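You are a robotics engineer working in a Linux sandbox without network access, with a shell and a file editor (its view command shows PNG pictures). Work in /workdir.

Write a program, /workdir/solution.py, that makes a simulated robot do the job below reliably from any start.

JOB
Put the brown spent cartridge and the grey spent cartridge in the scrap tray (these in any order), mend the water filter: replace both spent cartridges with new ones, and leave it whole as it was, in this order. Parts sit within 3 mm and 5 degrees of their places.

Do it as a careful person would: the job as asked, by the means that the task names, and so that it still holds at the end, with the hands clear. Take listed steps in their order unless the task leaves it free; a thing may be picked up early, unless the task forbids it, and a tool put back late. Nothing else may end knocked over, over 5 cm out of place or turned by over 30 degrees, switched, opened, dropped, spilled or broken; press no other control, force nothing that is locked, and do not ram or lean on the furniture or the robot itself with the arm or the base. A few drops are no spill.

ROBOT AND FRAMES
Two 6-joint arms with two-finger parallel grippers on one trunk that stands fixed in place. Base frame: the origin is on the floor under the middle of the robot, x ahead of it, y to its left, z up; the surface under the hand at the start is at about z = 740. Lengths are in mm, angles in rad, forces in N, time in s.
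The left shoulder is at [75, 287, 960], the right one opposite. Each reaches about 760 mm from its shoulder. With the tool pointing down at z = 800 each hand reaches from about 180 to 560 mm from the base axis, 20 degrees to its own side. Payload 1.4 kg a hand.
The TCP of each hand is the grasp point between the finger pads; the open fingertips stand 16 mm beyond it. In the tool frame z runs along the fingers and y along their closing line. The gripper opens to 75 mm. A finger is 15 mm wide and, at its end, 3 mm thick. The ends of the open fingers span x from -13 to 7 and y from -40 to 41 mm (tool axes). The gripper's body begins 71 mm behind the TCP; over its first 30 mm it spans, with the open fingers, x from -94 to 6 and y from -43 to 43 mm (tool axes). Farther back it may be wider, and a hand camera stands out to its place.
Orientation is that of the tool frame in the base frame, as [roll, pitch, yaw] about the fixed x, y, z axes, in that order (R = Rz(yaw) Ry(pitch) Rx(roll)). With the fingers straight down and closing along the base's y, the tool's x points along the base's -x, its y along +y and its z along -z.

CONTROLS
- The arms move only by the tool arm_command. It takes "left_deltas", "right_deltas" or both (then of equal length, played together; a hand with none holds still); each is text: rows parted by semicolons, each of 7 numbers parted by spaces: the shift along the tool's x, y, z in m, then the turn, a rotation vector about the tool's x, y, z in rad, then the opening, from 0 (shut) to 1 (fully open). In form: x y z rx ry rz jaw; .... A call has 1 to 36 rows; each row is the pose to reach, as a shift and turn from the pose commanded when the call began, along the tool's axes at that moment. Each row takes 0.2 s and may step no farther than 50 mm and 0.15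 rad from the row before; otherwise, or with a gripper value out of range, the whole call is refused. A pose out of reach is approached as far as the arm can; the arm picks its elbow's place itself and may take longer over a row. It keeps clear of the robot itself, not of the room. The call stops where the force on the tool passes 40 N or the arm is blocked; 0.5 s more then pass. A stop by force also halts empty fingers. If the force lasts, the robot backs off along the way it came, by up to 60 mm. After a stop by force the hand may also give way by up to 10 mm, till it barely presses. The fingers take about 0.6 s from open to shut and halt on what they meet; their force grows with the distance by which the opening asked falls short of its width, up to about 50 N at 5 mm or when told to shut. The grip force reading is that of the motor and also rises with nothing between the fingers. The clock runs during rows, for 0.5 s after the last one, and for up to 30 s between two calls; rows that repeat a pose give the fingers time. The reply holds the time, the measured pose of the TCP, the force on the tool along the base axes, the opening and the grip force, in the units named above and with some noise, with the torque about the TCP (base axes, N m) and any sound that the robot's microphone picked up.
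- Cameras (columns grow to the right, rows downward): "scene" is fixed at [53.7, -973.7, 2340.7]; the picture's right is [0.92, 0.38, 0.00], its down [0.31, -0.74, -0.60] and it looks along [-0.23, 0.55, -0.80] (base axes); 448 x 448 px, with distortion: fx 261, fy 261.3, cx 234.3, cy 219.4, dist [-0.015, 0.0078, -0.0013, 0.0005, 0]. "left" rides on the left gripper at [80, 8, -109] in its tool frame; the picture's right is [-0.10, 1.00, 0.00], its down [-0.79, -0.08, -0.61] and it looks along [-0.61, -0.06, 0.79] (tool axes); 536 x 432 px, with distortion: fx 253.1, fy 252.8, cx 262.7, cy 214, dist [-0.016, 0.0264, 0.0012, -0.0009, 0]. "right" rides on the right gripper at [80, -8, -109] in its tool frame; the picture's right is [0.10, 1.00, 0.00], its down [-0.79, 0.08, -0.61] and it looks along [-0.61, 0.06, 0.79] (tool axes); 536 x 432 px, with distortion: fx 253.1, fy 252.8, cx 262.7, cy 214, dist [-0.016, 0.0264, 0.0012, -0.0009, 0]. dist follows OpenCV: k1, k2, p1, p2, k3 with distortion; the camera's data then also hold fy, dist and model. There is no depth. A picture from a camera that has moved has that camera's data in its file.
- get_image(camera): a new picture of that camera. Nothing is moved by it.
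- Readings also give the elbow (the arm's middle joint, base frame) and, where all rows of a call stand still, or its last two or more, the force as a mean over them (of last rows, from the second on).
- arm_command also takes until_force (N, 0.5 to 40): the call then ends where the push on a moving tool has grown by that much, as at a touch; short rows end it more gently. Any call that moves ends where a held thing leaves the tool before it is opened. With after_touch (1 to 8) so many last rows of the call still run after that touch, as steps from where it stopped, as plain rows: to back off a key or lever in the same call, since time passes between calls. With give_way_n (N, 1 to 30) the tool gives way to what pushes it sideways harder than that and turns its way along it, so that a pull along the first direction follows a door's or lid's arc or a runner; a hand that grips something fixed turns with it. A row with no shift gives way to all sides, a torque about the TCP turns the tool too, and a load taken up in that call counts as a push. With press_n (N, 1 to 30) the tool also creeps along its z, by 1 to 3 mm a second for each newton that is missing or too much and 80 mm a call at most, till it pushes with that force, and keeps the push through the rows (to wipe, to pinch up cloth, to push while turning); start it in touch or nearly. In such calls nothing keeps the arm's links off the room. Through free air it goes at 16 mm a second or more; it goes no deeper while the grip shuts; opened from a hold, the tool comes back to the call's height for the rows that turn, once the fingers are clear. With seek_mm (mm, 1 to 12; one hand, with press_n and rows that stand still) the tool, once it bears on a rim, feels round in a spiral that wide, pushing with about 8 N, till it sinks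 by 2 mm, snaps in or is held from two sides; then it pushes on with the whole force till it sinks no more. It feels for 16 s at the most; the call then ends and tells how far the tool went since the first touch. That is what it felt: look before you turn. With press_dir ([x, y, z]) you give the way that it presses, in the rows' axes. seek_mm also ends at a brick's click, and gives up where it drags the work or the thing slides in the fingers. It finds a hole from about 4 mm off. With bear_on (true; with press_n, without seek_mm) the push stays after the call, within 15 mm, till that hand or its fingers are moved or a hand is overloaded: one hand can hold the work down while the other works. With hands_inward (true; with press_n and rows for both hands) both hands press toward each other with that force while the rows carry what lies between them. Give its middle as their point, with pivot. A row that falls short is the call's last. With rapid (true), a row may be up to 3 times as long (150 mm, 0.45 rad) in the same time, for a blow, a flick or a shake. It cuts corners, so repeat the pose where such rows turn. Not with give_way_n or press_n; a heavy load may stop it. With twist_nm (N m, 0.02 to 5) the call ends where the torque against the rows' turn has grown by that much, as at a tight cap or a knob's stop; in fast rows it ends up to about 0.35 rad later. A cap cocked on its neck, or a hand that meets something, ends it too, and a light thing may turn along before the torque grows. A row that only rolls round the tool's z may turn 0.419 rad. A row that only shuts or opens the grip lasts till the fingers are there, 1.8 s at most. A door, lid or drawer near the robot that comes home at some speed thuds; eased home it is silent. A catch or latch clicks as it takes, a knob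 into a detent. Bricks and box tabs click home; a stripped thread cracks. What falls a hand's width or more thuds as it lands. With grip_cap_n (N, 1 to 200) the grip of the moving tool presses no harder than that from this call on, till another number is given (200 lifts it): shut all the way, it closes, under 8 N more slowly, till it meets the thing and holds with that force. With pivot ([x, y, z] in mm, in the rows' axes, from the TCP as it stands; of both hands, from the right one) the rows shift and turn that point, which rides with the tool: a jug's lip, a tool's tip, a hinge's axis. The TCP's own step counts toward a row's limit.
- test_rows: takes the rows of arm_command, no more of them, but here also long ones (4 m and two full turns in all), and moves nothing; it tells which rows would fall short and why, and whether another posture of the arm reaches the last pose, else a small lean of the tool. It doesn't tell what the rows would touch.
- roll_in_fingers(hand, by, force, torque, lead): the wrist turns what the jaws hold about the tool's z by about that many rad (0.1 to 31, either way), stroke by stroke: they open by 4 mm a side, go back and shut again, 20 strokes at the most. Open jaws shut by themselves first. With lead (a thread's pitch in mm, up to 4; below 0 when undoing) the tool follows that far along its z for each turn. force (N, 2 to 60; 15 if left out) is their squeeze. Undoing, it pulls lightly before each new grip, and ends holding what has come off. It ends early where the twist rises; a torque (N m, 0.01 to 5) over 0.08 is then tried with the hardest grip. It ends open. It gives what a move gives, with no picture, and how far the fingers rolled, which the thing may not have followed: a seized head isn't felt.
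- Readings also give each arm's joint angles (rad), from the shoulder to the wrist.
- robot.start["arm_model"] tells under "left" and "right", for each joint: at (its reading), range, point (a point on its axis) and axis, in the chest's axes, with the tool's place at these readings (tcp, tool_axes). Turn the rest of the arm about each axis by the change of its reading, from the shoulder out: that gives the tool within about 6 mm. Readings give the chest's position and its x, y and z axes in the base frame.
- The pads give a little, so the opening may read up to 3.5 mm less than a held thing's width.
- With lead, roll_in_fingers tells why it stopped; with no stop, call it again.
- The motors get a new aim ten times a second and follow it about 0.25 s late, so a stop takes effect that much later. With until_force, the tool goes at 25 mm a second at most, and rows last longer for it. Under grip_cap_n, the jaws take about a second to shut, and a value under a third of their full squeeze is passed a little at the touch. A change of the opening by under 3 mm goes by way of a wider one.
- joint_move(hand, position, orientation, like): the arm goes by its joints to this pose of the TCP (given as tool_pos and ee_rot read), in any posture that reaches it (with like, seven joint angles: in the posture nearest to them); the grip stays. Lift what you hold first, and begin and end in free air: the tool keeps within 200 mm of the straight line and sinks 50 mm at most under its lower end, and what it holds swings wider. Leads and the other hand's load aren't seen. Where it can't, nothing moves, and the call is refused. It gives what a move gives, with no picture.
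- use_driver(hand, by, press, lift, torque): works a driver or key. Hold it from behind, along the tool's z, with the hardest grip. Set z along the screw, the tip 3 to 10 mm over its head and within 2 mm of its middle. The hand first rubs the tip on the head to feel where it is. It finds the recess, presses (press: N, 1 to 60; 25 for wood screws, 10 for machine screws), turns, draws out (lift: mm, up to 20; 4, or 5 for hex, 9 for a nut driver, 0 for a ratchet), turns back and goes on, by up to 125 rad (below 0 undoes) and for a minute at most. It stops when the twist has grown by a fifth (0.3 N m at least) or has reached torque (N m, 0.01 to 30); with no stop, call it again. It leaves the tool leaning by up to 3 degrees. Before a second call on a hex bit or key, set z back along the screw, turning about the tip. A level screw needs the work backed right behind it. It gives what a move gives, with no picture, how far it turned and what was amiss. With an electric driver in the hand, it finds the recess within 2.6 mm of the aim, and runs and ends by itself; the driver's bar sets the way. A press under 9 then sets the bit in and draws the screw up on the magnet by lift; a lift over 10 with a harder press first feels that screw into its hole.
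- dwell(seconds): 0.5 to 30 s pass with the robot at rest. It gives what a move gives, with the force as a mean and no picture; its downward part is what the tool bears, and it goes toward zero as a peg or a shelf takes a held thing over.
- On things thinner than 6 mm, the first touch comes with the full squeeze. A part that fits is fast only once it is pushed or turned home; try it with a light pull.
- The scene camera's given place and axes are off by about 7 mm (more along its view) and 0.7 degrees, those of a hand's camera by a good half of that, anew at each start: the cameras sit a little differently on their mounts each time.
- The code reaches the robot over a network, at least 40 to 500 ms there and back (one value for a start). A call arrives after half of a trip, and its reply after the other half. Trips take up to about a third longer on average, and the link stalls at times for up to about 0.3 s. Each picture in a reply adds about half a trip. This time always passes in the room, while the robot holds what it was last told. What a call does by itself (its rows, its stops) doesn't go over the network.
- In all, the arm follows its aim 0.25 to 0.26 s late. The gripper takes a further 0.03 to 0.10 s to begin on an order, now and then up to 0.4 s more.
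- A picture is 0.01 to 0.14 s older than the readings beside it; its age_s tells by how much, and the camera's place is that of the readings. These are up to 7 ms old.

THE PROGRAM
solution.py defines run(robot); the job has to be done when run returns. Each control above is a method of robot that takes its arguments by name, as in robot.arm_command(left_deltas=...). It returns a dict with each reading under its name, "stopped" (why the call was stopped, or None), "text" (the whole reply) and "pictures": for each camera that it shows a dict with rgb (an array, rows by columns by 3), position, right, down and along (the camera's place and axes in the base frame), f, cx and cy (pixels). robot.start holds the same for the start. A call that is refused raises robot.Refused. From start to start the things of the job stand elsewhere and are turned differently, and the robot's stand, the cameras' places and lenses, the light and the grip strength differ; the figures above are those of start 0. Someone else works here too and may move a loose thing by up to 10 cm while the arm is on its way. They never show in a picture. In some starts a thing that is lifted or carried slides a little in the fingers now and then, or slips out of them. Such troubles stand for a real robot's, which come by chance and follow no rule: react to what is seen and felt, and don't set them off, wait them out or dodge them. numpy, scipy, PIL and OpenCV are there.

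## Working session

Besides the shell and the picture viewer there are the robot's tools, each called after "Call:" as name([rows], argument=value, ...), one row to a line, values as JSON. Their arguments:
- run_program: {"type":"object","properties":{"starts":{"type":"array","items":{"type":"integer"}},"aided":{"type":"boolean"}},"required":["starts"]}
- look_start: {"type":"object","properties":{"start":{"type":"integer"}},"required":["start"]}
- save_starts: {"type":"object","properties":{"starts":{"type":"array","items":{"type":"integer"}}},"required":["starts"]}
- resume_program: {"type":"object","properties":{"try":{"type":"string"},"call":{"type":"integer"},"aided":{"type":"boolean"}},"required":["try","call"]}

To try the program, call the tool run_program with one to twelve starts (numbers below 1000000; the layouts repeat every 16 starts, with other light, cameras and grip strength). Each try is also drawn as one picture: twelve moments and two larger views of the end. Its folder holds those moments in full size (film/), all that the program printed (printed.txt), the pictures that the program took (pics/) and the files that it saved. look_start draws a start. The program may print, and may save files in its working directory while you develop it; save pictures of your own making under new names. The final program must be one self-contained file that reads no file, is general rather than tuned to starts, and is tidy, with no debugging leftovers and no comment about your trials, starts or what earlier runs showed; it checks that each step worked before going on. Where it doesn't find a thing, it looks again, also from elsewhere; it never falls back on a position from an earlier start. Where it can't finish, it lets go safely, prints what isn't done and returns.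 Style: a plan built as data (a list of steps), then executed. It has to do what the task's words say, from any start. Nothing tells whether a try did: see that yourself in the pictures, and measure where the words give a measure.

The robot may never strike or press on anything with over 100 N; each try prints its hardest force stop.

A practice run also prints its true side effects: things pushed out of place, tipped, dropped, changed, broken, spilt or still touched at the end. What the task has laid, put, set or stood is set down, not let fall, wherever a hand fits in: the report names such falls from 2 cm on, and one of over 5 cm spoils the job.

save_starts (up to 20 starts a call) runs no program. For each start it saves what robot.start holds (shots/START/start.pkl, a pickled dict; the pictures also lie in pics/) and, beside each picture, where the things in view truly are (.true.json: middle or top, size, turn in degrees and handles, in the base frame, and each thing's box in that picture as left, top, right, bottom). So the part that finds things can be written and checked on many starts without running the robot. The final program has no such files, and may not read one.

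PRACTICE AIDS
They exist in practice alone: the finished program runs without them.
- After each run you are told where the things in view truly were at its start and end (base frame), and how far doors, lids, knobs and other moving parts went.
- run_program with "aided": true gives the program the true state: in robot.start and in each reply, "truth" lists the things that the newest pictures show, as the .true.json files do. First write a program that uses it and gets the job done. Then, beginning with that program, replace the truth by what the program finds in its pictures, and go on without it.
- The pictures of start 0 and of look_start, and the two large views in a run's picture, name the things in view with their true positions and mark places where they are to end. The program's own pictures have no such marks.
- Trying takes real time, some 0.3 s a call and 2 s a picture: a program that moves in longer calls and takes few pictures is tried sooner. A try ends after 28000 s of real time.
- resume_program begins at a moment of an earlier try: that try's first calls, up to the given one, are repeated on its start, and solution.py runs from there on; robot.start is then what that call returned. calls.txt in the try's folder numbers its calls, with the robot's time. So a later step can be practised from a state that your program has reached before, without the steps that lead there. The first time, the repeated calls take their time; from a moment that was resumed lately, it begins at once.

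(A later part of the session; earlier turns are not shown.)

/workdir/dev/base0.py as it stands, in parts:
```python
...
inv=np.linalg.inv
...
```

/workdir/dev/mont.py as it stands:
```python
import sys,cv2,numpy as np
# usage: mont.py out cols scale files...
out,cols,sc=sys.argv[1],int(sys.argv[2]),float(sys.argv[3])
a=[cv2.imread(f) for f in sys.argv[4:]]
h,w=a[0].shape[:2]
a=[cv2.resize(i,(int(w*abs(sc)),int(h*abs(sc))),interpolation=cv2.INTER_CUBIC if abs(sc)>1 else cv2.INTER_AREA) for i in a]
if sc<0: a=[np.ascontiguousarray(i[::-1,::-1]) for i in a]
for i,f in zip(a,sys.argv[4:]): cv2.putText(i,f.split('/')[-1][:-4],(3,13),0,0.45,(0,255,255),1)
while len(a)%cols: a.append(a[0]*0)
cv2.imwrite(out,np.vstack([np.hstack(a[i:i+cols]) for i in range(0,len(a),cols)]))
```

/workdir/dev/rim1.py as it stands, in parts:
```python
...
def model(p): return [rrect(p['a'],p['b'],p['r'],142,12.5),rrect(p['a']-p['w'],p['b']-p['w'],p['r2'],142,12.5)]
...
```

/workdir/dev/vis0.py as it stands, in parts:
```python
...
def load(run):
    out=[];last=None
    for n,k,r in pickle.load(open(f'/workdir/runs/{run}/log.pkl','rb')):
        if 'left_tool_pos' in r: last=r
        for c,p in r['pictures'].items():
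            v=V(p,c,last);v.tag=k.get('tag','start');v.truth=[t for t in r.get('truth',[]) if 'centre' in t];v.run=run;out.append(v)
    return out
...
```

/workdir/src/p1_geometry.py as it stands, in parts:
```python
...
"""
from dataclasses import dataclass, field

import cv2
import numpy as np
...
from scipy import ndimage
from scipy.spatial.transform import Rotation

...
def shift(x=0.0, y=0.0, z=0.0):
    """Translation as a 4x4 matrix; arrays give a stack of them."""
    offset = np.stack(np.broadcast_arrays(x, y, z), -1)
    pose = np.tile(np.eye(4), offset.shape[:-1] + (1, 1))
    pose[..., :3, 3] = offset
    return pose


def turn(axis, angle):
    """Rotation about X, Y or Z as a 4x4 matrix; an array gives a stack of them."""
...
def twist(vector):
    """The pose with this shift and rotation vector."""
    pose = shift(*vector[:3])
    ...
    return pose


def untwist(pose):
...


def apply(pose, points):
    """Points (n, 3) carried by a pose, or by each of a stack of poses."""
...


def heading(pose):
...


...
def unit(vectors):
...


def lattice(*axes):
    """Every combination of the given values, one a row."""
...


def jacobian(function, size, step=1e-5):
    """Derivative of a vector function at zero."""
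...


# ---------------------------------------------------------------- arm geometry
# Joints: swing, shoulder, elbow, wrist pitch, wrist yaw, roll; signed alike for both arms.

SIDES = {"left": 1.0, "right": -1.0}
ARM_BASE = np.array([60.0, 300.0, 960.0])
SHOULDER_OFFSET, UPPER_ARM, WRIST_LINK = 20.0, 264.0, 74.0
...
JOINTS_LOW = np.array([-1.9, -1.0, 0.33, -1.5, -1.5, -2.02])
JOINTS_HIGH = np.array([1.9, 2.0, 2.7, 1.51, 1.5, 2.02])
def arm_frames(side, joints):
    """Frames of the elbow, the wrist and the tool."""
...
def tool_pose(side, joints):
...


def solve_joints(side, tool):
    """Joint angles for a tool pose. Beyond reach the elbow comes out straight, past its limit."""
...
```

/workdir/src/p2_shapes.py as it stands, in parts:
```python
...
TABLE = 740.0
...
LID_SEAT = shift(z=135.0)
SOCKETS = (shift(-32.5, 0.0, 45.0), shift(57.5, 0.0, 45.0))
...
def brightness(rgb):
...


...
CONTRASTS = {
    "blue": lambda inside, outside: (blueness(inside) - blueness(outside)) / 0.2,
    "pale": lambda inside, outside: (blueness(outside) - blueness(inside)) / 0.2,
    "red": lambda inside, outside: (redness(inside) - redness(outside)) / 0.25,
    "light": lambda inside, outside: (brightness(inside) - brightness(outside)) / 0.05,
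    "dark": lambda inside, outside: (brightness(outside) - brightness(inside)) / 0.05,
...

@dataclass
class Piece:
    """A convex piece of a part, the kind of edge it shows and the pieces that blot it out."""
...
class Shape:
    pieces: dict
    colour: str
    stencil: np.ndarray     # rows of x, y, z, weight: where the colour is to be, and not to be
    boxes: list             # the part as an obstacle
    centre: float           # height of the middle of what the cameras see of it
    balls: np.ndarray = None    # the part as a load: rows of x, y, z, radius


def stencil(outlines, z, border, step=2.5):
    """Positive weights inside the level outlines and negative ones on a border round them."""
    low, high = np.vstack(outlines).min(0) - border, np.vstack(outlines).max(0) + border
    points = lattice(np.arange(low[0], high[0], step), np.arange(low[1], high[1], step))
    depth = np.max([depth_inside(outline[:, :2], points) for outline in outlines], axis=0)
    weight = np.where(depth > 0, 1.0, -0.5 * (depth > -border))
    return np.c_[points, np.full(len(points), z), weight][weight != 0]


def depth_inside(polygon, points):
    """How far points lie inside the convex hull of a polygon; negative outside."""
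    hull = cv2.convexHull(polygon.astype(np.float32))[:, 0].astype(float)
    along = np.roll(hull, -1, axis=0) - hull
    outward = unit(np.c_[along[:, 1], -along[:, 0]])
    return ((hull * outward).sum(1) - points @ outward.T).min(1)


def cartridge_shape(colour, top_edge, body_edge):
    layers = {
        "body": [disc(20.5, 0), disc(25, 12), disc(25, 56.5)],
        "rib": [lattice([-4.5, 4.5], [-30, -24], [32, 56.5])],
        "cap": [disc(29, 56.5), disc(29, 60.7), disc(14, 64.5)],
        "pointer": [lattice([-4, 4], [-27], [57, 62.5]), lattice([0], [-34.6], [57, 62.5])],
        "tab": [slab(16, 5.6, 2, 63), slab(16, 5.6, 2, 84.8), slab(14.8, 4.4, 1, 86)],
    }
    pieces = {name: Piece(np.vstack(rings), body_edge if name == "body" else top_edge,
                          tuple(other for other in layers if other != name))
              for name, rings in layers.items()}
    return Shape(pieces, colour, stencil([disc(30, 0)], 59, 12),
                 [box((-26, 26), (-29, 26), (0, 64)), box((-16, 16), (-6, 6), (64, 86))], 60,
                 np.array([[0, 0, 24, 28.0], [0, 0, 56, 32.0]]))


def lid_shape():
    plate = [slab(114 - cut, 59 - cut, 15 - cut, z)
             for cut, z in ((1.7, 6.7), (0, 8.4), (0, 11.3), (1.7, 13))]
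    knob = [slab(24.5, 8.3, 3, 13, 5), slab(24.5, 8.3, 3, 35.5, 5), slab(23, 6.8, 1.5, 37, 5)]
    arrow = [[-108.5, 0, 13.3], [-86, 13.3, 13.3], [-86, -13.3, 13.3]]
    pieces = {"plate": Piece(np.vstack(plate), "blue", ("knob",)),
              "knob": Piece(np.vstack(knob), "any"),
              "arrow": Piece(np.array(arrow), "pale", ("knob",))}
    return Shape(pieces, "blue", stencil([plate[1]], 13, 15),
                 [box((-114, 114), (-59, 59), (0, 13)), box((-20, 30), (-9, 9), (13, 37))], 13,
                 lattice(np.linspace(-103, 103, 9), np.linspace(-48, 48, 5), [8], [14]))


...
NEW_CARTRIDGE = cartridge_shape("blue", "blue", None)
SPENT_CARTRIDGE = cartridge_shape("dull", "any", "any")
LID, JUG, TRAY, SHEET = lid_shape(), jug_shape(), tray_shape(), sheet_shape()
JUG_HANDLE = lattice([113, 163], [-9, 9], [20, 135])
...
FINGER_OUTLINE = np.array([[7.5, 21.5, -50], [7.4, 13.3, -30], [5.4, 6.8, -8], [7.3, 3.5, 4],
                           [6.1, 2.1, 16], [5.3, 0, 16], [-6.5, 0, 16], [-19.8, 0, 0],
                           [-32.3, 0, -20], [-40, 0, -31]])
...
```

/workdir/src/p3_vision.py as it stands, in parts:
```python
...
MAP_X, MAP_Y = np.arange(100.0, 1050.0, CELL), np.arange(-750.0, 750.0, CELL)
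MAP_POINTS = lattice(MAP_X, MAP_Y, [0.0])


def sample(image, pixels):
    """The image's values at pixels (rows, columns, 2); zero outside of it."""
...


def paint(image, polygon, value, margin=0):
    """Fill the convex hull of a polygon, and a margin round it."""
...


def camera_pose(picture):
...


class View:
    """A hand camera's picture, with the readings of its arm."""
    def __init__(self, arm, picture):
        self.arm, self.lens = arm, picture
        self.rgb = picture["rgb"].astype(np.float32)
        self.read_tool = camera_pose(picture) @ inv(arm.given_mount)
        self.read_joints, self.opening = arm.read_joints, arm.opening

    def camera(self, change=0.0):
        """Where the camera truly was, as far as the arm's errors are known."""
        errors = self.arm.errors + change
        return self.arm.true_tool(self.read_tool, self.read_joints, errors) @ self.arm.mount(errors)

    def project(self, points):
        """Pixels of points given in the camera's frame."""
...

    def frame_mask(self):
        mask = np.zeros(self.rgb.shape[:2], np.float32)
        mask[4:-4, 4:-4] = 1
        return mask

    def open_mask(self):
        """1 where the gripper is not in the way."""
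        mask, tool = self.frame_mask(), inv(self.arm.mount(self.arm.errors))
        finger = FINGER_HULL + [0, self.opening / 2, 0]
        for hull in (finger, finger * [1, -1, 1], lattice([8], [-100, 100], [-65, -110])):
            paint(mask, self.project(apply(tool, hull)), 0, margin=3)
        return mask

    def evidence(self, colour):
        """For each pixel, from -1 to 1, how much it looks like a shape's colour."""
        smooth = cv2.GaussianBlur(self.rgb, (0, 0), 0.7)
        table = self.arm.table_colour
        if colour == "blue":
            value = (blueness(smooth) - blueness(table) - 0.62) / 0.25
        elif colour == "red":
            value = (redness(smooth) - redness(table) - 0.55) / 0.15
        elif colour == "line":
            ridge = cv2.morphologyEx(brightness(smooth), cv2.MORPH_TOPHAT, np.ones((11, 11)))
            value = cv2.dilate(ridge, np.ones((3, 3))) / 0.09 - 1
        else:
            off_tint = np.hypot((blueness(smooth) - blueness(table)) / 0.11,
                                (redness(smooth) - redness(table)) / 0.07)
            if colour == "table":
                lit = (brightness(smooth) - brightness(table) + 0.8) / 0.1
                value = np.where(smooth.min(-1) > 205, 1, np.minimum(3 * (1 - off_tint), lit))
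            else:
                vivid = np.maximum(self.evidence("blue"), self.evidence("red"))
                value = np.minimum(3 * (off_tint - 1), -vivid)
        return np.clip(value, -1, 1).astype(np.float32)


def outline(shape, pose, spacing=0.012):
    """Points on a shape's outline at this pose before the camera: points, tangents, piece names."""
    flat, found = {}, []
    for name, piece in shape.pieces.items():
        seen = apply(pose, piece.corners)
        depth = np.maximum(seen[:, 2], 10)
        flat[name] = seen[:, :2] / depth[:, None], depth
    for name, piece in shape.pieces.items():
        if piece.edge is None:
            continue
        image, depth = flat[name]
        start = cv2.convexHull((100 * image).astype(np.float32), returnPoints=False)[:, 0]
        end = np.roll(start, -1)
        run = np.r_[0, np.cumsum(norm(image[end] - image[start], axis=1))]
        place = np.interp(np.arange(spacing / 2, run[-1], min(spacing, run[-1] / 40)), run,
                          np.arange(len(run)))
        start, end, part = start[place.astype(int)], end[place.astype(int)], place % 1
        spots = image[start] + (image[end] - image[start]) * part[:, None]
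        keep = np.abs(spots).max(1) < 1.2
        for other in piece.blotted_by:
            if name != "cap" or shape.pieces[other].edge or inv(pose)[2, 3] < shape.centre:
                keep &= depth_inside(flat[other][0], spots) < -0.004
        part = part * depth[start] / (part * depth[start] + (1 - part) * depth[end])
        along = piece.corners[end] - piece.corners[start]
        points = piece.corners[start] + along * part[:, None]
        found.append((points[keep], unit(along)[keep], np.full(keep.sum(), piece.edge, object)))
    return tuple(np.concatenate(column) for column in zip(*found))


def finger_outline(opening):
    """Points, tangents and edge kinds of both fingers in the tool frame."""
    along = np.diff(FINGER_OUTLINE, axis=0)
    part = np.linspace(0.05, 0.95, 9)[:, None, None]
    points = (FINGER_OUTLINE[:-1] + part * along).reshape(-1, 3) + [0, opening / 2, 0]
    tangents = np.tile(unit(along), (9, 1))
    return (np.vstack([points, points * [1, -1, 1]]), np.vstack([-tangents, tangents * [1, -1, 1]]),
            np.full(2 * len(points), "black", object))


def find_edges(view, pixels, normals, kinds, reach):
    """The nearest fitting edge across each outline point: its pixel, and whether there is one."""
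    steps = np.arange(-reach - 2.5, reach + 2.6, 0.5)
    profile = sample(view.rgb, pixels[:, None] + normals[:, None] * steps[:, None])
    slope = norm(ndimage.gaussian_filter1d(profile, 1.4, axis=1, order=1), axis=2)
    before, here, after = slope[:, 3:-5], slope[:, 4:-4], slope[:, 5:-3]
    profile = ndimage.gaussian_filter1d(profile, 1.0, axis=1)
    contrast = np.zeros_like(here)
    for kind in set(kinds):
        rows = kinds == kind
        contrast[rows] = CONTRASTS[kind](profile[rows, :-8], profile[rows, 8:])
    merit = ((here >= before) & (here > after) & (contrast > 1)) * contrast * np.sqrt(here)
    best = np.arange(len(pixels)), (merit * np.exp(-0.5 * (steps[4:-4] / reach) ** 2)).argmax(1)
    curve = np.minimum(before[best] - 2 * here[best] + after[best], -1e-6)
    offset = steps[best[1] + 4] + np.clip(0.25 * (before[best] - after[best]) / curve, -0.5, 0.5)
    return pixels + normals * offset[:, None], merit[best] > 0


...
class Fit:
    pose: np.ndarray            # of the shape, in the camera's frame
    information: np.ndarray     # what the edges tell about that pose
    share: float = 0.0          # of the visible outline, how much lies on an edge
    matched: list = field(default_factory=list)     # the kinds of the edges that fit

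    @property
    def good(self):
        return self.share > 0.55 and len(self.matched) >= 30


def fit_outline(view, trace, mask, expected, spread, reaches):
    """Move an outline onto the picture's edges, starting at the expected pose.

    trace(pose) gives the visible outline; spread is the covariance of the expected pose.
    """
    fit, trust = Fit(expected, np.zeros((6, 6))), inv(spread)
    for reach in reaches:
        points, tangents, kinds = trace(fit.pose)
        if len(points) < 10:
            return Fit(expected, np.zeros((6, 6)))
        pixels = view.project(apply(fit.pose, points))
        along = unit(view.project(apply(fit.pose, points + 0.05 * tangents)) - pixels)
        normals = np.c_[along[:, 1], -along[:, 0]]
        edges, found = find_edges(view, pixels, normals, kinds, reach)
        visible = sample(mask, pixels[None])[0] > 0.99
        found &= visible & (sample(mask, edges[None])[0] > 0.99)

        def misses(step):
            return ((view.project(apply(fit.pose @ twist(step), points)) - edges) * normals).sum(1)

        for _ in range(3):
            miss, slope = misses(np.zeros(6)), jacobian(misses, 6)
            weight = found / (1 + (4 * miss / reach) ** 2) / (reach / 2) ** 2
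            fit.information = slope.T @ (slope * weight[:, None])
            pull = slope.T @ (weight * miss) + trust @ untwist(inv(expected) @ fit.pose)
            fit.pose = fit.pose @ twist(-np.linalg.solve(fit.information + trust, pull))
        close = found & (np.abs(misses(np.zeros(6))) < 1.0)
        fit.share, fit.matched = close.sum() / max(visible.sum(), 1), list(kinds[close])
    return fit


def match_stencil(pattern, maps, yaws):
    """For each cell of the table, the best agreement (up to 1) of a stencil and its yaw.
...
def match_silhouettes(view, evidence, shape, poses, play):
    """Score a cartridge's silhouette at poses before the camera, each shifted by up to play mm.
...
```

View /workdir/runs/008_start0/film.png

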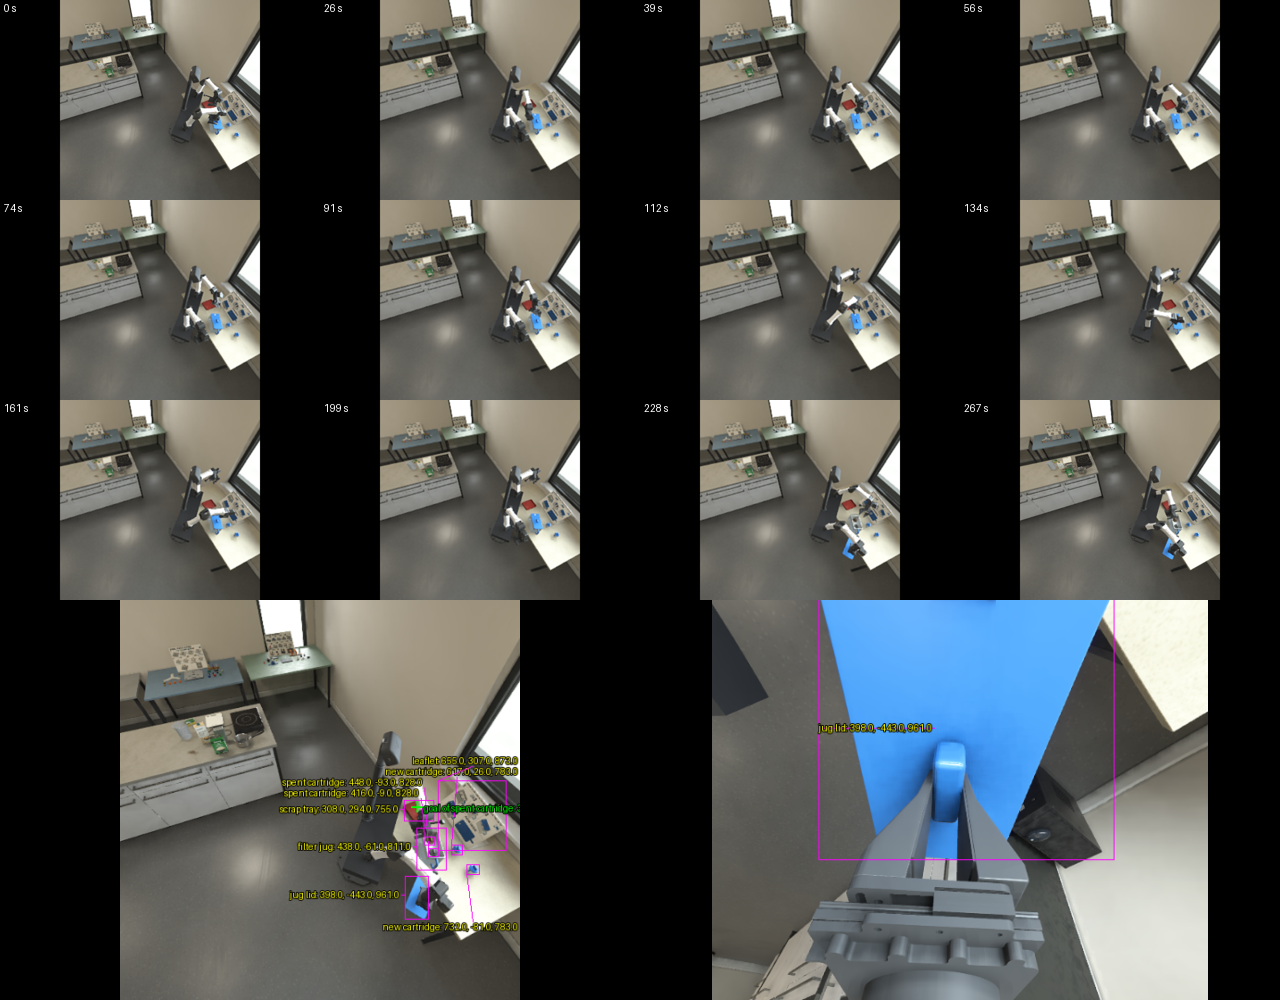

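```bash
cd /workdir; ls runs/008_start0/pics | grep png | tail -16 | tr '\n' ' '; f=$(ls runs/008_start0/pics/*left.png | tail -3); g=$(ls runs/008_start13/pics/*left.png | sed -n '1p;3p;8p'); python3 dev/mont.py dev/m.png 3 -0.9 $f $g
```

```text
097_right.png 100_right.png 104_right.png 108_right.png 111_right.png 118_right.png 120_right.png 123_right.png 127_left.png 130_left.png 134_left.png 137_left.png 140_left.png 144_left.png 147_left.png 150_left.png 
```

View /workdir/dev/m.png

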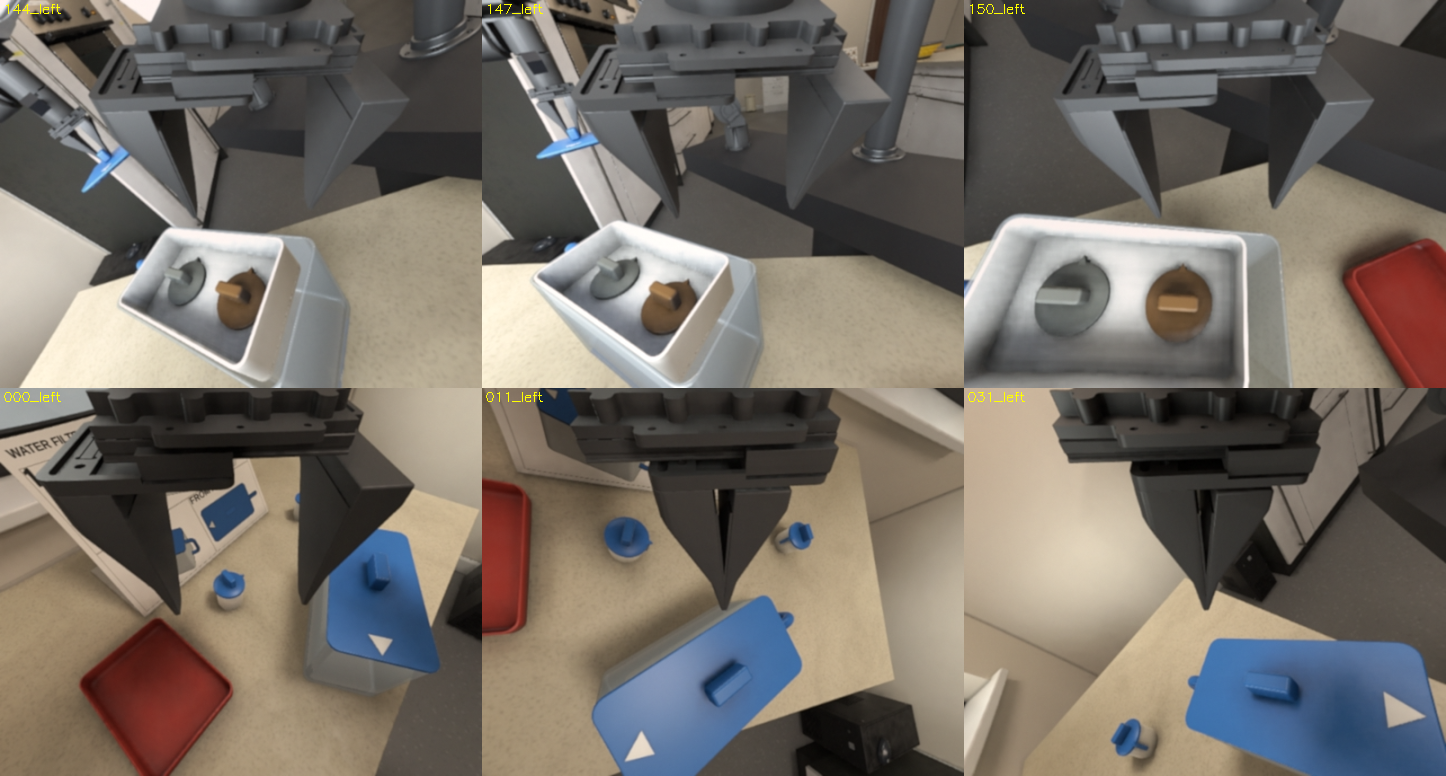

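```bash
cd /workdir; cat > /tmp/k.py <<'E'
import pickle,numpy as np
exec(open('src/p1_geometry.py').read())
np.set_printoptions(precision=3,suppress=True,linewidth=160)
E=[];keys=set()
for run in ('008_start0','008_start10','006_start4'):
  for n,k,r in pickle.load(open(f'runs/{run}/log.pkl','rb')):
    keys|=set(r)
    if r.get('heard') or r.get('stopped'): print(run,n,r.get('heard'),r.get('stopped'))
    if 'left_tool_pos' in r:
        for h,s in SIDES.items():
            T=shift(*r[h+'_tool_pos']);T[:3,:3]=Rotation.from_euler('xyz',r[h+'_ee_rot']).as_matrix()
            q=np.delete(np.array(r[h+'_joint angles']),2);q=np.array([-s*q[0],q[1],q[2],q[3],s*(q[4]-np.pi/2),-s*q[5]])
            E.append(solve_joints(s,T)-q)
E=np.array(E)*1000;print(E.mean(0),E.std(0),abs(E).max(0));print(keys)
E
python3 /tmp/k.py
```

```text
008_start0 arm_command pop None
006_start4 arm_command None stopped in row 2 (left hand): the force on the tool passed its limit at 40 N (the readings are from after the stop); the commanded pose is now the measured one
[-0.071 -0.029 -0.069 -0.03   0.063 -0.116] [0.767 1.013 1.591 1.209 0.895 1.089] [ 2.318  7.125 13.342  6.567  2.625  2.718]
{'left_wrist_torque', "right joints allow a turn about the tool's z of", 'right_tool_pos', 'right_joint angles', 'text', 'stops so far', 'right_contact_force', 'left_joint angles', 'right_grasp_force', 'left_grasp_force', 'heard', 'right_elbow', 'right_mean force', 'right_gripper_width', 'right hand out of reach, approached as far as the arm can', 'truth', "left joints allow a turn about the tool's z of", 'left_contact_force', 'chest position', 'left_gripper_width', 'left_tool_pos', 'arm_model', 'stopped', 'stopped in row 2 (left hand)', 'taken', 't', 'right_wrist_torque', 'left_ee_rot', 'pictures', 'chest axes',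 'left_elbow', 'right_ee_rot', 'left_mean force', 'left hand out of reach, approached as far as the arm can'}
```

```bash
cd /workdir; cat > src/p4_arm.py <<'E'
# ---------------------------------------------------------------- the arms

FULL_OPENING = 75.0
# What the readings leave out: six joint offsets, the sag of shoulder and elbow for each metre
# of lever, and the shift and turn of the camera on its mount.
USUAL_ERRORS = np.r_[np.zeros(6), 0.02, 0.05, np.zeros(6)]
ERROR_SPREAD = np.repeat([0.04, 0.06, 5.0, 0.006], [6, 2, 3, 3])


class Trouble(Exception):
    """Something could not be done as planned."""


class Arm:
    """One arm. Poses and joint angles are true ones, unless they are called read or aimed."""

    def __init__(self, robot, name, slot):
        self.robot, self.name, self.side, self.slot = robot, name, SIDES[name], slot
        self.errors = USUAL_ERRORS.copy()
        self.table_colour = None
        self.take_readings(robot.start)
        self.given_mount = inv(self.read_tool) @ camera_pose(robot.start["pictures"][name])
        self.aimed_tool, self.aimed_opening = self.read_tool, min(self.opening, FULL_OPENING)
        self.trim = np.zeros(6)

    def take_readings(self, reply):
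        angles = reply[f"{self.name}_ee_rot"]
        self.read_tool = shift(*reply[f"{self.name}_tool_pos"])
        self.read_tool[:3, :3] = Rotation.from_euler("xyz", angles).as_matrix()
        self.opening = reply[f"{self.name}_gripper_width"]

    def slack(self, joints, errors):
        """By how much the true joint angles exceed the read ones."""
        elbow, _, tool = arm_frames(self.side, joints)
        hand = (tool @ [-44, 0, -120, 1])[..., :2]
        levers = np.zeros_like(joints)
        levers[..., 1] = norm(hand - ARM_BASE[:2] * [1, self.side], axis=-1) - SHOULDER_OFFSET
        levers[..., 2] = norm(hand - elbow[..., :2, 3], axis=-1)
        return errors[:6] + levers / 1000 * np.r_[0, errors[6:8], 0, 0, 0]

    def joints(self):
        read = solve_joints(self.side, self.read_tool)
        return read + self.slack(read, self.errors)

    def tool(self):
        return tool_pose(self.side, self.joints())

    def mount(self, change=UNCHANGED):
        """The camera in the tool frame."""
        errors = self.errors + change[self.slot]
        return shift(*errors[8:11]) @ self.given_mount @ twist(np.r_[0, 0, 0, errors[11:]])

    def camera(self, read_tool, change=UNCHANGED):
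        read = solve_joints(self.side, read_tool)
        joints = read + self.slack(read, self.errors + change[self.slot])
        return tool_pose(self.side, joints) @ self.mount(change)

    def pose(self, change=UNCHANGED):
        """The frame in which a held thing is kept: that of the camera that sees it."""
        return self.camera(self.read_tool, change)

    def as_read(self, joints):
        return joints - self.slack(joints - self.slack(joints, self.errors), self.errors)

    def leeway(self, joints):
        """How far the joints stay from their nearest limit; negative beyond it."""
        read = joints - self.slack(joints, self.errors)
        within = np.minimum(read - JOINTS_LOW, JOINTS_HIGH - read).min(-1)
        return np.minimum(within, joints[..., 2] - JOINTS_LOW[2])

    def view(self):
        picture = self.robot.get_image(camera=self.name)["pictures"][self.name]
        view = View(self, picture)
        self.read_tool = view.read_tool
        return view

    def send(self, aims, **options):
        """One call through these aimed tool poses; returns its reply."""
        rows = [np.r_[untwist(inv(self.aimed_tool) @ aim) / np.repeat([1000, 1], 3),
                      self.aimed_opening / FULL_OPENING] for aim in aims]
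        text = "; ".join(" ".join(f"{value:.6f}" for value in row) for row in rows)
        reply = self.robot.arm_command(**{f"{self.name}_deltas": text}, **options)
        self.take_readings(reply)
        self.aimed_tool = aims[-1]
        if reply["stopped"] or "out of reach" in reply["text"]:
            self.aimed_tool, self.trim = self.read_tool, np.zeros(6)
            raise Trouble(reply["stopped"] or f"the {self.name} arm fell short of its aim")
        return reply

    def follow(self, way, stride=32.0, rest=2):
        """Go through these joint angles, by up to stride mm a row, and come to rest."""
        aims, last = [], solve_joints(self.side, self.aimed_tool)
        for goal in self.as_read(np.array(way)) + self.trim:
            probe = tool_pose(self.side, np.linspace(last, goal, 11))
            steps = np.array([untwist(step) for step in inv(probe[:-1]) @ probe[1:]])
            rows = 10 * (norm(steps.reshape(-1, 2, 3), axis=2) / [stride, 0.125]).max()
            aims.extend(tool_pose(self.side, np.linspace(last, goal, int(rows) + 2)[1:]))
            last = goal
        aims += aims[-1:] * rest
        for first in range(0, len(aims), 36):
            self.send(aims[first:first + 36])

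    def glide(self, tool, stride=10.0):
        """Take the tool to a pose along a straight line."""
        aimed = solve_joints(self.side, self.aimed_tool) - self.trim
        start = tool_pose(self.side, aimed + self.slack(aimed, self.errors))
        step = untwist(inv(start) @ tool)
        parts = np.linspace(0, 1, int(norm(step[:3]) / stride) + 2)[1:]
        way = solve_joints(self.side, np.array([start @ twist(part * step) for part in parts]))
        slack = way - self.as_read(way)
        self.follow(np.clip(way, JOINTS_LOW + slack, JOINTS_HIGH + slack), 1.2 * stride)

    def miss(self, tool, point=(0, 0, 0)):
        """Where a point of the tool frame is, less where it would be at this tool pose."""
        return ((self.tool() - tool) @ np.r_[point, 1])[:3]

    def learn_lag(self, tool):
        """Aim beyond later poses by as much as the joints now lag behind this one."""
        lag = solve_joints(self.side, tool) - self.joints()
        self.trim = np.clip(self.trim + lag, -0.02, 0.02)

    def set_opening(self, opening):
        if opening != self.aimed_opening:
            self.aimed_opening = opening
            self.send([self.aimed_tool] * 2)
E
python3 - <<'E'
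import re
p='src/p3_vision.py';s=open(p).read()
s=s.replace('''        self.read_joints, self.opening = arm.read_joints, arm.opening

    def camera(self, change=0.0):
        """Where the camera truly was, as far as the arm's errors are known."""
        errors = self.arm.errors + change
        return self.arm.true_tool(self.read_tool, self.read_joints, errors) @ self.arm.mount(errors)
''','''        self.opening = arm.opening

    def camera(self, change=UNCHANGED):
        """Where the camera truly was, as far as the arm's errors are known."""
        return self.arm.camera(self.read_tool, change)
''')
s=s.replace("inv(self.arm.mount(self.arm.errors))","inv(self.arm.mount())")
s=s.replace('''MAP_POINTS = lattice(MAP_X, MAP_Y, [0.0])
''','''MAP_POINTS = lattice(MAP_X, MAP_Y, [0.0]).reshape(len(MAP_X), len(MAP_Y), 3)
# All that is estimated makes one vector: 14 errors for each arm, 6 numbers for each of the eight
# things. Methods that take a change tell what would be if that vector were changed by so much.
UNCHANGED = np.zeros(2 * 14 + 8 * 6)
''')
s=s.replace('''    def frame_mask(self):''','''    def from_above(self, image, height):
        """The image as a map, taking all that it shows to lie at this height."""
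        points = apply(inv(self.camera()), MAP_POINTS + [0, 0, height])
        return sample(image, self.project(points)) * (points[..., 2] > 30)

    def frame_mask(self):''')
s=s.replace('''    share: float = 0.0          # of the visible outline, how much lies on an edge
    matched: list = field(default_factory=list)     # the kinds of the edges that fit

    @property
    def good(self):
        return self.share > 0.55 and len(self.matched) >= 30
''','''    visible: tuple = ()         # the kind of edge at each point of the outline that is in view
    matched: tuple = ()         # and at each point that lies on an edge of the picture

    @property
    def good(self):
        return len(self.matched) >= max(30, 0.55 * len(self.visible))

    @property
    def merit(self):
        return 2 * len(self.matched) - len(self.visible)

    def shows(self, kind):
        return self.matched.count(kind) >= max(10, 0.7 * self.visible.count(kind))
''')
s=s.replace("        fit.share, fit.matched = close.sum() / max(visible.sum(), 1), list(kinds[close])\n","        fit.visible, fit.matched = tuple(kinds[visible]), tuple(kinds[close])\n")
open(p,'w').write(s)
p='src/p1_geometry.py';s=open(p).read()
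s=s.replace("import dataclass, field","import dataclass")
open(p,'w').write(s)
E
```

```text
(no output)
```

```bash
cd /workdir; python3 - <<'E'
p='src/p3_vision.py';s=open(p).read()
s=s.replace('''points, tangents, piece names."""''','''points, tangents, pieces."""''')
s=s.replace("np.full(keep.sum(), piece.edge, object)","np.full(keep.sum(), piece)")
s=s.replace('''Points, tangents and edge kinds of both''','''Points, tangents and pieces of both''')
s=s.replace('''np.full(2 * len(points), "black", object))''','''np.full(2 * len(points), Piece(FINGER_OUTLINE, "black")))''')
s=s.replace('''    for kind in set(kinds):
        rows = kinds == kind
        contrast[rows] = CONTRASTS[kind](''','''    for piece in set(pieces):
        rows = pieces == piece
        contrast[rows] = CONTRASTS[piece.edge](''')
s=s.replace("kinds","pieces")
s=s.replace("# the kind of edge at each point of the outline that is in view","# the piece for each point of the outline that is in view")
s=s.replace("# and at each point","# and for each point")
s=s.replace('''    def shows(self, kind):
        return self.matched.count(kind) >= max(10, 0.7 * self.visible.count(kind))
''','''    def shows(self, piece):
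        return self.matched.count(piece) >= max(10, 0.7 * self.visible.count(piece))

    def weigh(self, expected, spread):
        """How the pose differs from an expected one, and the inverse covariance of that."""
        return (untwist(inv(expected) @ self.pose),
                np.linalg.solve(np.eye(6) + self.information @ spread, self.information))

    def agrees(self, expected, spread):
        difference, weight = self.weigh(expected, spread)
        return self.good and difference @ weight @ difference < 45 and norm(difference[3:]) < 0.5
''')
s=s.replace('''        fit.visible, fit.matched = tuple(pieces[visible]), tuple(pieces[close])
''','''        fit.visible, fit.matched = tuple(pieces[visible]), tuple(pieces[close])
    fit.information *= 30 / max(len(fit.matched), 30)   # neighbouring points err alike
''')
open(p,'w').write(s)
p='src/p2_shapes.py';s=open(p).read()
s=s.replace("@dataclass\nclass Piece","@dataclass(eq=False)\nclass Piece").replace("@dataclass\nclass Shape","@dataclass(eq=False)\nclass Shape")
s=s.replace('''    balls: np.ndarray = None    # the part as a load: rows of x, y, z, radius
''','''    balls: np.ndarray = None    # the part as a load: rows of x, y, z, radius
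    grips: tuple = ()

    @property
    def pointer(self):
        """The piece that tells which way the part is turned, if it needs one."""
        return self.pieces.get("pointer")


@dataclass
class Grip:
    tool: np.ndarray        # in the part's frame
    width: float
    cost: float

    @property
    def opening(self):
        return min(self.width + 30, 75.0)


def grips_on_bar(middle, length, thickness, tilts):
    """Grips on a tab or knob that runs along x: across it, along it, or a little askew."""
    grips = []
    for quarter, askew, tilt in lattice(range(4), [0, -0.3, 0.3], np.radians(tilts)):
        angle = quarter * np.pi / 2 + askew
        tool = shift(*middle) @ turn(Z, angle) @ turn(Y, np.pi - tilt) @ shift(z=-6)
        width = length * abs(np.sin(angle)) + thickness * abs(np.cos(angle))
        grips.append(Grip(tool, width, 1.5 * (quarter % 2) + 20 * abs(askew) + 2 * tilt ** 2))
    return tuple(grips)
''')
s=s.replace('''np.array([[0, 0, 24, 28.0], [0, 0, 56, 32.0]]))''','''np.array([[0, 0, 24, 28.0], [0, 0, 56, 32.0]]),
                 grips_on_bar((0, 0, 79), 32, 11.5, range(-50, 61, 10)))''')
s=s.replace('"arrow": Piece(','"pointer": Piece(')
s=s.replace('''np.linspace(-48, 48, 5), [8], [14]))''','''np.linspace(-48, 48, 5), [8], [14]),
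                 grips_on_bar((3, 0, 28), 49, 17.5, range(-30, 41, 10)))''')
open(p,'w').write(s)
E
cat > src/p5_world.py <<'E'
# ---------------------------------------------------------------- what is where

THINGS = {"jug": JUG, "lid": LID, "tray": TRAY, "sheet": SHEET,
          "front spent cartridge": SPENT_CARTRIDGE, "rear spent cartridge": SPENT_CARTRIDGE,
          "first new cartridge": NEW_CARTRIDGE, "second new cartridge": NEW_CARTRIDGE}
CARTRIDGES = (NEW_CARTRIDGE, SPENT_CARTRIDGE)
# How far off a pose may be, along and about the thing's own axes.
LOOSE = np.array([30, 30, 0.7, 0.004, 0.004, 0.3])
SEATED = np.array([0.5, 0.5, 0.4, 0.004, 0.004, 0.004])
IN_NOTCH = np.array([0.5, 0.5, 0.4, 0.01, 0.01, 0.05])
NUDGED = np.array([1.5, 1.5, 0, 0, 0, 0.01])
HANDLED = np.array([4, 4, 4, 0.08, 0.08, 0.12])
SEARCH_RADIUS = 140.0


class Thing:
    def __init__(self, name, shape, slot):
        self.name, self.shape, self.slot = name, shape, slot
        self.support = None     # the jug or arm that carries it; None for the table
        self.local = None       # its pose in the frame of that support; None if unknown
        self.oriented = False   # whether it is certain which way it is turned

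    def pose(self, change=UNCHANGED):
        local = self.local @ twist(change[self.slot])
        return local if self.support is None else self.support.pose(change) @ local

    def centre(self):
        return (self.pose() @ [0, 0, self.shape.centre, 1])[:3]

    @property
    def base(self):
        """What moves when this thing is pushed."""
        return self.support if isinstance(self.support, Thing) else self


class World:
    """The poses of the things and the errors of the arms, in one Kalman filter."""

    def __init__(self, robot):
        self.arms = [Arm(robot, name, 14 * n + np.arange(14)) for n, name in enumerate(SIDES)]
        self.things = {name: Thing(name, shape, 28 + 6 * n + np.arange(6))
                       for n, (name, shape) in enumerate(THINGS.items())}
        self.jug, self.lid, self.tray, self.sheet, *self.cartridges = self.things.values()
        self.covariance = np.zeros((len(UNCHANGED), len(UNCHANGED)))
        self.table = np.zeros(MAP_POINTS.shape[:2], bool)
        for arm in self.arms:
            self.loosen(arm, ERROR_SPREAD)
        self.put(self.lid, self.jug, LID_SEAT, SEATED)
        for cartridge, socket in zip(self.cartridges, SOCKETS):
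            self.put(cartridge, self.jug, socket, IN_NOTCH)

    def known(self, without=()):
        return [thing for thing in self.things.values()
                if thing.base.local is not None and thing not in without]

    def load(self, arm):
        return next((thing for thing in self.things.values() if thing.support is arm), None)

    def boxes(self, without=()):
        return [(pose @ frame, half) for thing in self.known(without) for pose in [thing.pose()]
                for frame, half in thing.shape.boxes]

    def put(self, thing, support, local, spread):
        thing.support, thing.local = support, local
        self.covariance[thing.slot] = self.covariance[:, thing.slot] = 0
        self.loosen(thing, spread)

    def hand_to(self, thing, support, spread):
        """Leave a thing where it is, but on another support."""
        frame = np.eye(4) if support is None else support.pose()
        self.put(thing, support, inv(frame) @ thing.pose(), spread)

    def loosen(self, item, spread):
        self.covariance[item.slot, item.slot] += np.square(spread)

    def expect(self, model, items):
        """The pose that a model gives, its derivative and its covariance."""
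        expected = model(UNCHANGED)
        involved = np.eye(len(UNCHANGED))[np.concatenate([item.slot for item in set(items)])]
        slope = jacobian(lambda step: untwist(inv(expected) @ model(step @ involved)),
                         len(involved)) @ involved
        noise = np.repeat([0.2 + 0.003 * norm(expected[:3, 3]), 0.005], 3)
        return expected, slope, slope @ self.covariance @ slope.T + np.diag(noise ** 2)

    def correct(self, fit, expected, slope, spread):
        difference, weight = fit.weigh(expected, spread)
        gain = self.covariance @ slope.T @ weight
        change = gain @ difference
        self.covariance -= gain @ slope @ self.covariance
        self.covariance = (self.covariance + self.covariance.T) / 2
        for arm in self.arms:
            arm.errors += change[arm.slot]
        for thing in self.known():
            thing.local = thing.local @ twist(change[thing.slot])

    def observe_fingers(self, view):
        """Learn how the camera sits on its hand from where it shows the fingers."""
        trace = finger_outline(view.opening)
        expected, slope, spread = self.expect(lambda change: inv(view.arm.mount(change)),
                                              [view.arm])
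        guesses = expected @ shift(*lattice(*[np.arange(-14, 15, 1.4)] * 3).T)
        pixels, normals = outline_pixels(view, guesses, *trace[:2])
        shade = brightness(view.rgb)
        step = sample(shade, pixels + 2 * normals) - sample(shade, pixels - 2 * normals)
        guess = guesses[np.clip(step, -0.5, 0.5).sum(1).argmax()]
        fit = fit_outline(view, lambda pose: trace, view.frame_mask(), guess, spread, (4, 3, 2))
        if fit.agrees(expected, spread):
            self.correct(fit, expected, slope, spread)

    def mask(self, view, thing):
        """1 where neither the gripper nor anything of the thing's own colour is in view."""
        mask, camera = view.open_mask(), inv(view.camera())
        for other in self.known(without=[thing]):
            hulls = []
            if other.shape.colour == thing.shape.colour or other.support is view.arm:
                hulls = [piece.corners for piece in other.shape.pieces.values()]
            elif other is self.jug and thing.shape.colour == "blue":
                hulls = [JUG_HANDLE]
            pose = camera @ other.pose()
            for hull in hulls:
                if apply(pose, hull)[:, 2].mean() > 30:
                    paint(mask, view.project(apply(pose, hull)), 0, margin=3)
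        return mask

    def tracer(self, view, thing):
        """A function that gives the thing's outline, less what other things hide."""
        camera, boxes = view.camera(), self.boxes(without=[thing, self.load(view.arm)])

        def trace(pose):
            points, tangents, pieces = outline(thing.shape, pose)
            keep = in_sight(camera[:3, 3], apply(camera @ pose, points), boxes)
            return points[keep], tangents[keep], pieces[keep]

        return trace

    def candidates(self, views, thing, yaws, floor, near=None):
        """Level poses at which the views suggest the thing, the likeliest first."""
        shape, maps = thing.shape, {}
        masks = [self.mask(view, thing) for view in views]
        images = [view.evidence(shape.colour) * mask for view, mask in zip(views, masks)]
        for height in np.unique(shape.stencil[:, 2]):
            votes, voters = (sum(view.from_above(layer, floor + height)
                                 for view, layer in zip(views, layers))
                             for layers in (images, masks))
            maps[height] = votes / (voters + 1)
        scores, best_yaws = match_stencil(shape.stencil, maps, yaws)
        if near is not None:
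            scores[norm(MAP_POINTS[..., :2] - near[:2], axis=-1) > SEARCH_RADIUS] = -1
        while scores.max() > 0.05:
            cell = np.unravel_index(scores.argmax(), scores.shape)
            yield shift(*MAP_POINTS[cell][:2], floor) @ turn(Z, best_yaws[cell])
            scores[norm(MAP_POINTS - MAP_POINTS[cell], axis=-1) < 60] = -1

    def guesses(self, view, thing, mask):
        """Poses worth trying for a thing that isn't quite where it was expected."""
        pose, camera = thing.pose(), view.camera()
        if thing.support is view.arm:
            return [swung @ pose for angle in (-0.4, -0.2, 0.2, 0.4)
                    for swung in [view.arm.tool() @ turn(Y, angle) @ inv(view.arm.tool())]]
        yaws = [0] if thing.shape in CARTRIDGES else heading(pose) + np.arange(-0.6, 0.61, 0.06)
        found = list(islice(self.candidates([view], thing, yaws, pose[2, 3], pose[:3, 3]), 1))
        if found and thing.shape in CARTRIDGES:
            turned = inv(camera) @ found[0] @ turn(Z, np.radians(np.arange(0, 360, 8)))
            scores, turned = match_silhouettes(view, view.evidence(thing.shape.colour) * mask,
                                               thing.shape, turned, 14)
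            found = [camera @ turned[scores.argmax()]]
        return found + [pose @ turn(Z, np.pi) for pose in found if thing.shape.pointer]

    def observe(self, view, thing, search=False):
        """Learn from how a view shows a thing. Returns whether it does show it."""
        def expectation():
            return self.expect(lambda change: inv(view.camera(change)) @ thing.pose(change),
                               [view.arm, thing, thing.base])

        def oriented(fit):
            pointer = thing.shape.pointer
            near = thing.shape not in CARTRIDGES or norm(fit.pose[:3, 3]) < 340
            return pointer is None or near and fit.shows(pointer)

        mask, trace = self.mask(view, thing), self.tracer(view, thing)
        expected, slope, spread = expectation()
        fits = [fit_outline(view, trace, mask, expected, spread, (10, 5, 3, 2))]
        fits = [fit for fit in fits if fit.agrees(expected, spread)]
        if search and not (fits and (thing.oriented or oriented(fits[0]))):
            wide = np.diag(np.minimum(np.diag(spread), 400) + LOOSE ** 2 + HANDLED ** 2 / 4)
            for guess in inv(view.camera()) @ np.reshape(self.guesses(view, thing, mask),
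                                                         (-1, 4, 4)):
                fit = fit_outline(view, trace, mask, guess, wide, (10, 5, 3, 2))
                fits += [fit] * bool(fit.agrees(guess, wide))
        if not fits:
            return False
        fit = max(fits, key=lambda fit: (oriented(fit), fit.merit))
        if thing.shape in CARTRIDGES and not oriented(fit):
            fit.ignore_spin(expected)
        if not fit.agrees(expected, spread):
            self.relocate(thing, view.camera() @ fit.pose)
            expected, slope, spread = expectation()
            if not fit.agrees(expected, spread):
                return False
        thing.oriented |= oriented(fit)
        self.correct(fit, expected, slope, spread)
        return True

    def relocate(self, thing, seen):
        """Forget where a thing was: it has been moved to about this pose."""
        if isinstance(thing.support, Arm):
            self.put(thing, thing.support, inv(thing.support.pose()) @ seen, HANDLED)
            return
        old, new = thing.centre(), seen @ [0, 0, thing.shape.centre, 1]
        motion = shift(*new[:2]) @ turn(Z, heading(seen @ inv(thing.pose()))) @ shift(*-old[:2])
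        self.put(thing.base, None, motion @ thing.base.local, LOOSE)
        thing.oriented = False

    def find(self, views, thing):
        """Look for a thing anywhere on the table. Returns whether it was found."""
        seat = np.eye(4) if thing.base is thing else thing.local
        yaws = [0] if thing.shape in CARTRIDGES else np.radians(np.arange(0, 360, 5))
        thing.base.local, thing.oriented = None, False
        for pose in list(islice(self.candidates(views, thing, yaws, TABLE + seat[2, 3]), 6)):
            if distance_to(self.boxes(), pose[:3, 3] + [0, 0, 30]) < 10:
                continue
            self.put(thing.base, None, pose @ inv(seat), LOOSE)
            views = sorted(views, key=lambda view: -view.clarity(thing))
            if sum(self.observe(view, thing, search=True)
                   for view in views if view.clarity(thing) > 0) >= 2:
                return True
            thing.base.local = None
        return False

    def map_table(self, views):
        """Note the cells that the views show as bare table."""
        votes, voters = 0, 0
        for view in views:
            mask = view.open_mask()
            votes += view.from_above((view.evidence("table") > 0) * mask, TABLE)
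            voters += view.from_above(mask, TABLE)
        self.table = ndimage.binary_opening(votes > np.minimum(0.5 * voters + 0.3, 1.5),
                                            iterations=2)
E
python3 - <<'E'
p='/workdir/src/p3_vision.py';s=open(p).read()
s=s.replace('''        pixels = view.project(apply(fit.pose, points))
        along = unit(view.project(apply(fit.pose, points + 0.05 * tangents)) - pixels)
        normals = np.c_[along[:, 1], -along[:, 0]]
''','''        pixels, normals = outline_pixels(view, fit.pose, points, tangents)
''')
s=s.replace('''def find_edges(''','''def outline_pixels(view, pose, points, tangents):
    """Pixels of outline points, and the outward normals there."""
    pixels = view.project(apply(pose, points))
    along = unit(view.project(apply(pose, points + 0.05 * tangents)) - pixels)
    return pixels, along[..., ::-1] * [1, -1]


def find_edges(''')
s=s.replace('''    def weigh(self''','''    def ignore_spin(self, expected):
        """Keep only what doesn't depend on how the shape is turned about its own axis."""
        spin = turn(Z, heading(inv(self.pose) @ expected))
        axes = np.kron(np.eye(2), spin[:3, :3])
        coupling = self.information[5]
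        rest = self.information - np.outer(coupling, coupling) / (coupling[5] + 1e-9)
        self.pose, self.information = self.pose @ spin, axes.T @ rest @ axes

    def weigh(self''')
s=s.replace('''    def evidence(self''','''    def clarity(self, thing):
        """How well a thing should show; not above zero if it is mostly out of view."""
        stencil_points = thing.shape.stencil[thing.shape.stencil[:, 3] > 0, :3]
        points = apply(inv(self.camera()) @ thing.pose(), stencil_points)
        shown = sample(self.open_mask(), self.project(points)[None])[0] * (points[:, 2] > 30)
        return (shown.mean() - 0.4) / norm(points.mean(0))

    def evidence(self''')
open(p,'w').write(s)
p='/workdir/src/p1_geometry.py';s=open(p).read()
s=s.replace("from dataclasses import dataclass\n","from dataclasses import dataclass\nfrom itertools import islice\n")
s=s.replace("from scipy.spatial","from scipy.sparse.csgraph import dijkstra\nfrom scipy.spatial")
s=s.replace('''

# ---------------------------------------------------------------- arm geometry''','''

def distance_to(boxes, points):
    """From each point to the nearest box (pose of its middle, half sizes); negative inside."""
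    nearest = np.full(points.shape[:-1], np.inf)
    for pose, half in boxes:
        beyond = np.abs((points - pose[:3, 3]) @ pose[:3, :3]) - half
        distance = norm(np.maximum(beyond, 0), axis=-1) + np.minimum(beyond.max(-1), 0)
        nearest = np.minimum(nearest, distance)
    return nearest


def in_sight(eye, points, boxes):
    """Whether the line from the eye to within 5 mm of each point passes all the boxes."""
    length = norm(points - eye, axis=-1)
    free = np.ones(length.shape, bool)
    for pose, half in boxes:
        start, way = (eye - pose[:3, 3]) @ pose[:3, :3], unit(points - eye) @ pose[:3, :3] + 1e-9
        one, other = (-half - start) / way, (half - start) / way
        enter, leave = np.minimum(one, other).max(-1), np.maximum(one, other).min(-1)
        free &= np.maximum(enter, 0) > np.minimum(leave, length - 5)
    return free


# ---------------------------------------------------------------- arm geometry''')
open(p,'w').write(s)
E
cat > /tmp/k.py <<'E'
exec(open('src/p1_geometry.py').read())
np.set_printoptions(precision=2,suppress=True,linewidth=160)
T=tool_pose(1,np.array([0,-0.3,1.7,1.3,0,0]));print(T)
for r,z,t in [(200,1050,10),(240,1070,15),(260,1080,20),(280,1100,25),(300,1100,25),(240,1040,5),(220,1050,5)]:
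    T=shift(60+r,300,z)@turn(Y,np.pi-np.radians(t));print(r,z,t,solve_joints(1,T))
E
python3 /tmp/k.py
```

```text
[[  -0.9     0.      0.43  296.14]
 [   0.      1.      0.    300.  ]
 [  -0.43    0.     -0.9  1076.92]
 [   0.      0.      0.      1.  ]]
200 1050 10 [ 0.   -0.22  1.73  1.47  0.   -0.  ]
240 1070 15 [ 0.   -0.13  1.57  1.44  0.   -0.  ]
260 1080 20 [ 0.   -0.12  1.53  1.38  0.   -0.  ]
280 1100 25 [ 0.   -0.1   1.44  1.36  0.   -0.  ]
300 1100 25 [ 0.   -0.03  1.38  1.36  0.   -0.  ]
240 1040 5 [ 0.   -0.01  1.58  1.48  0.   -0.  ]
220 1050 5 [ 0.   -0.07  1.6   1.52  0.   -0.  ]
```

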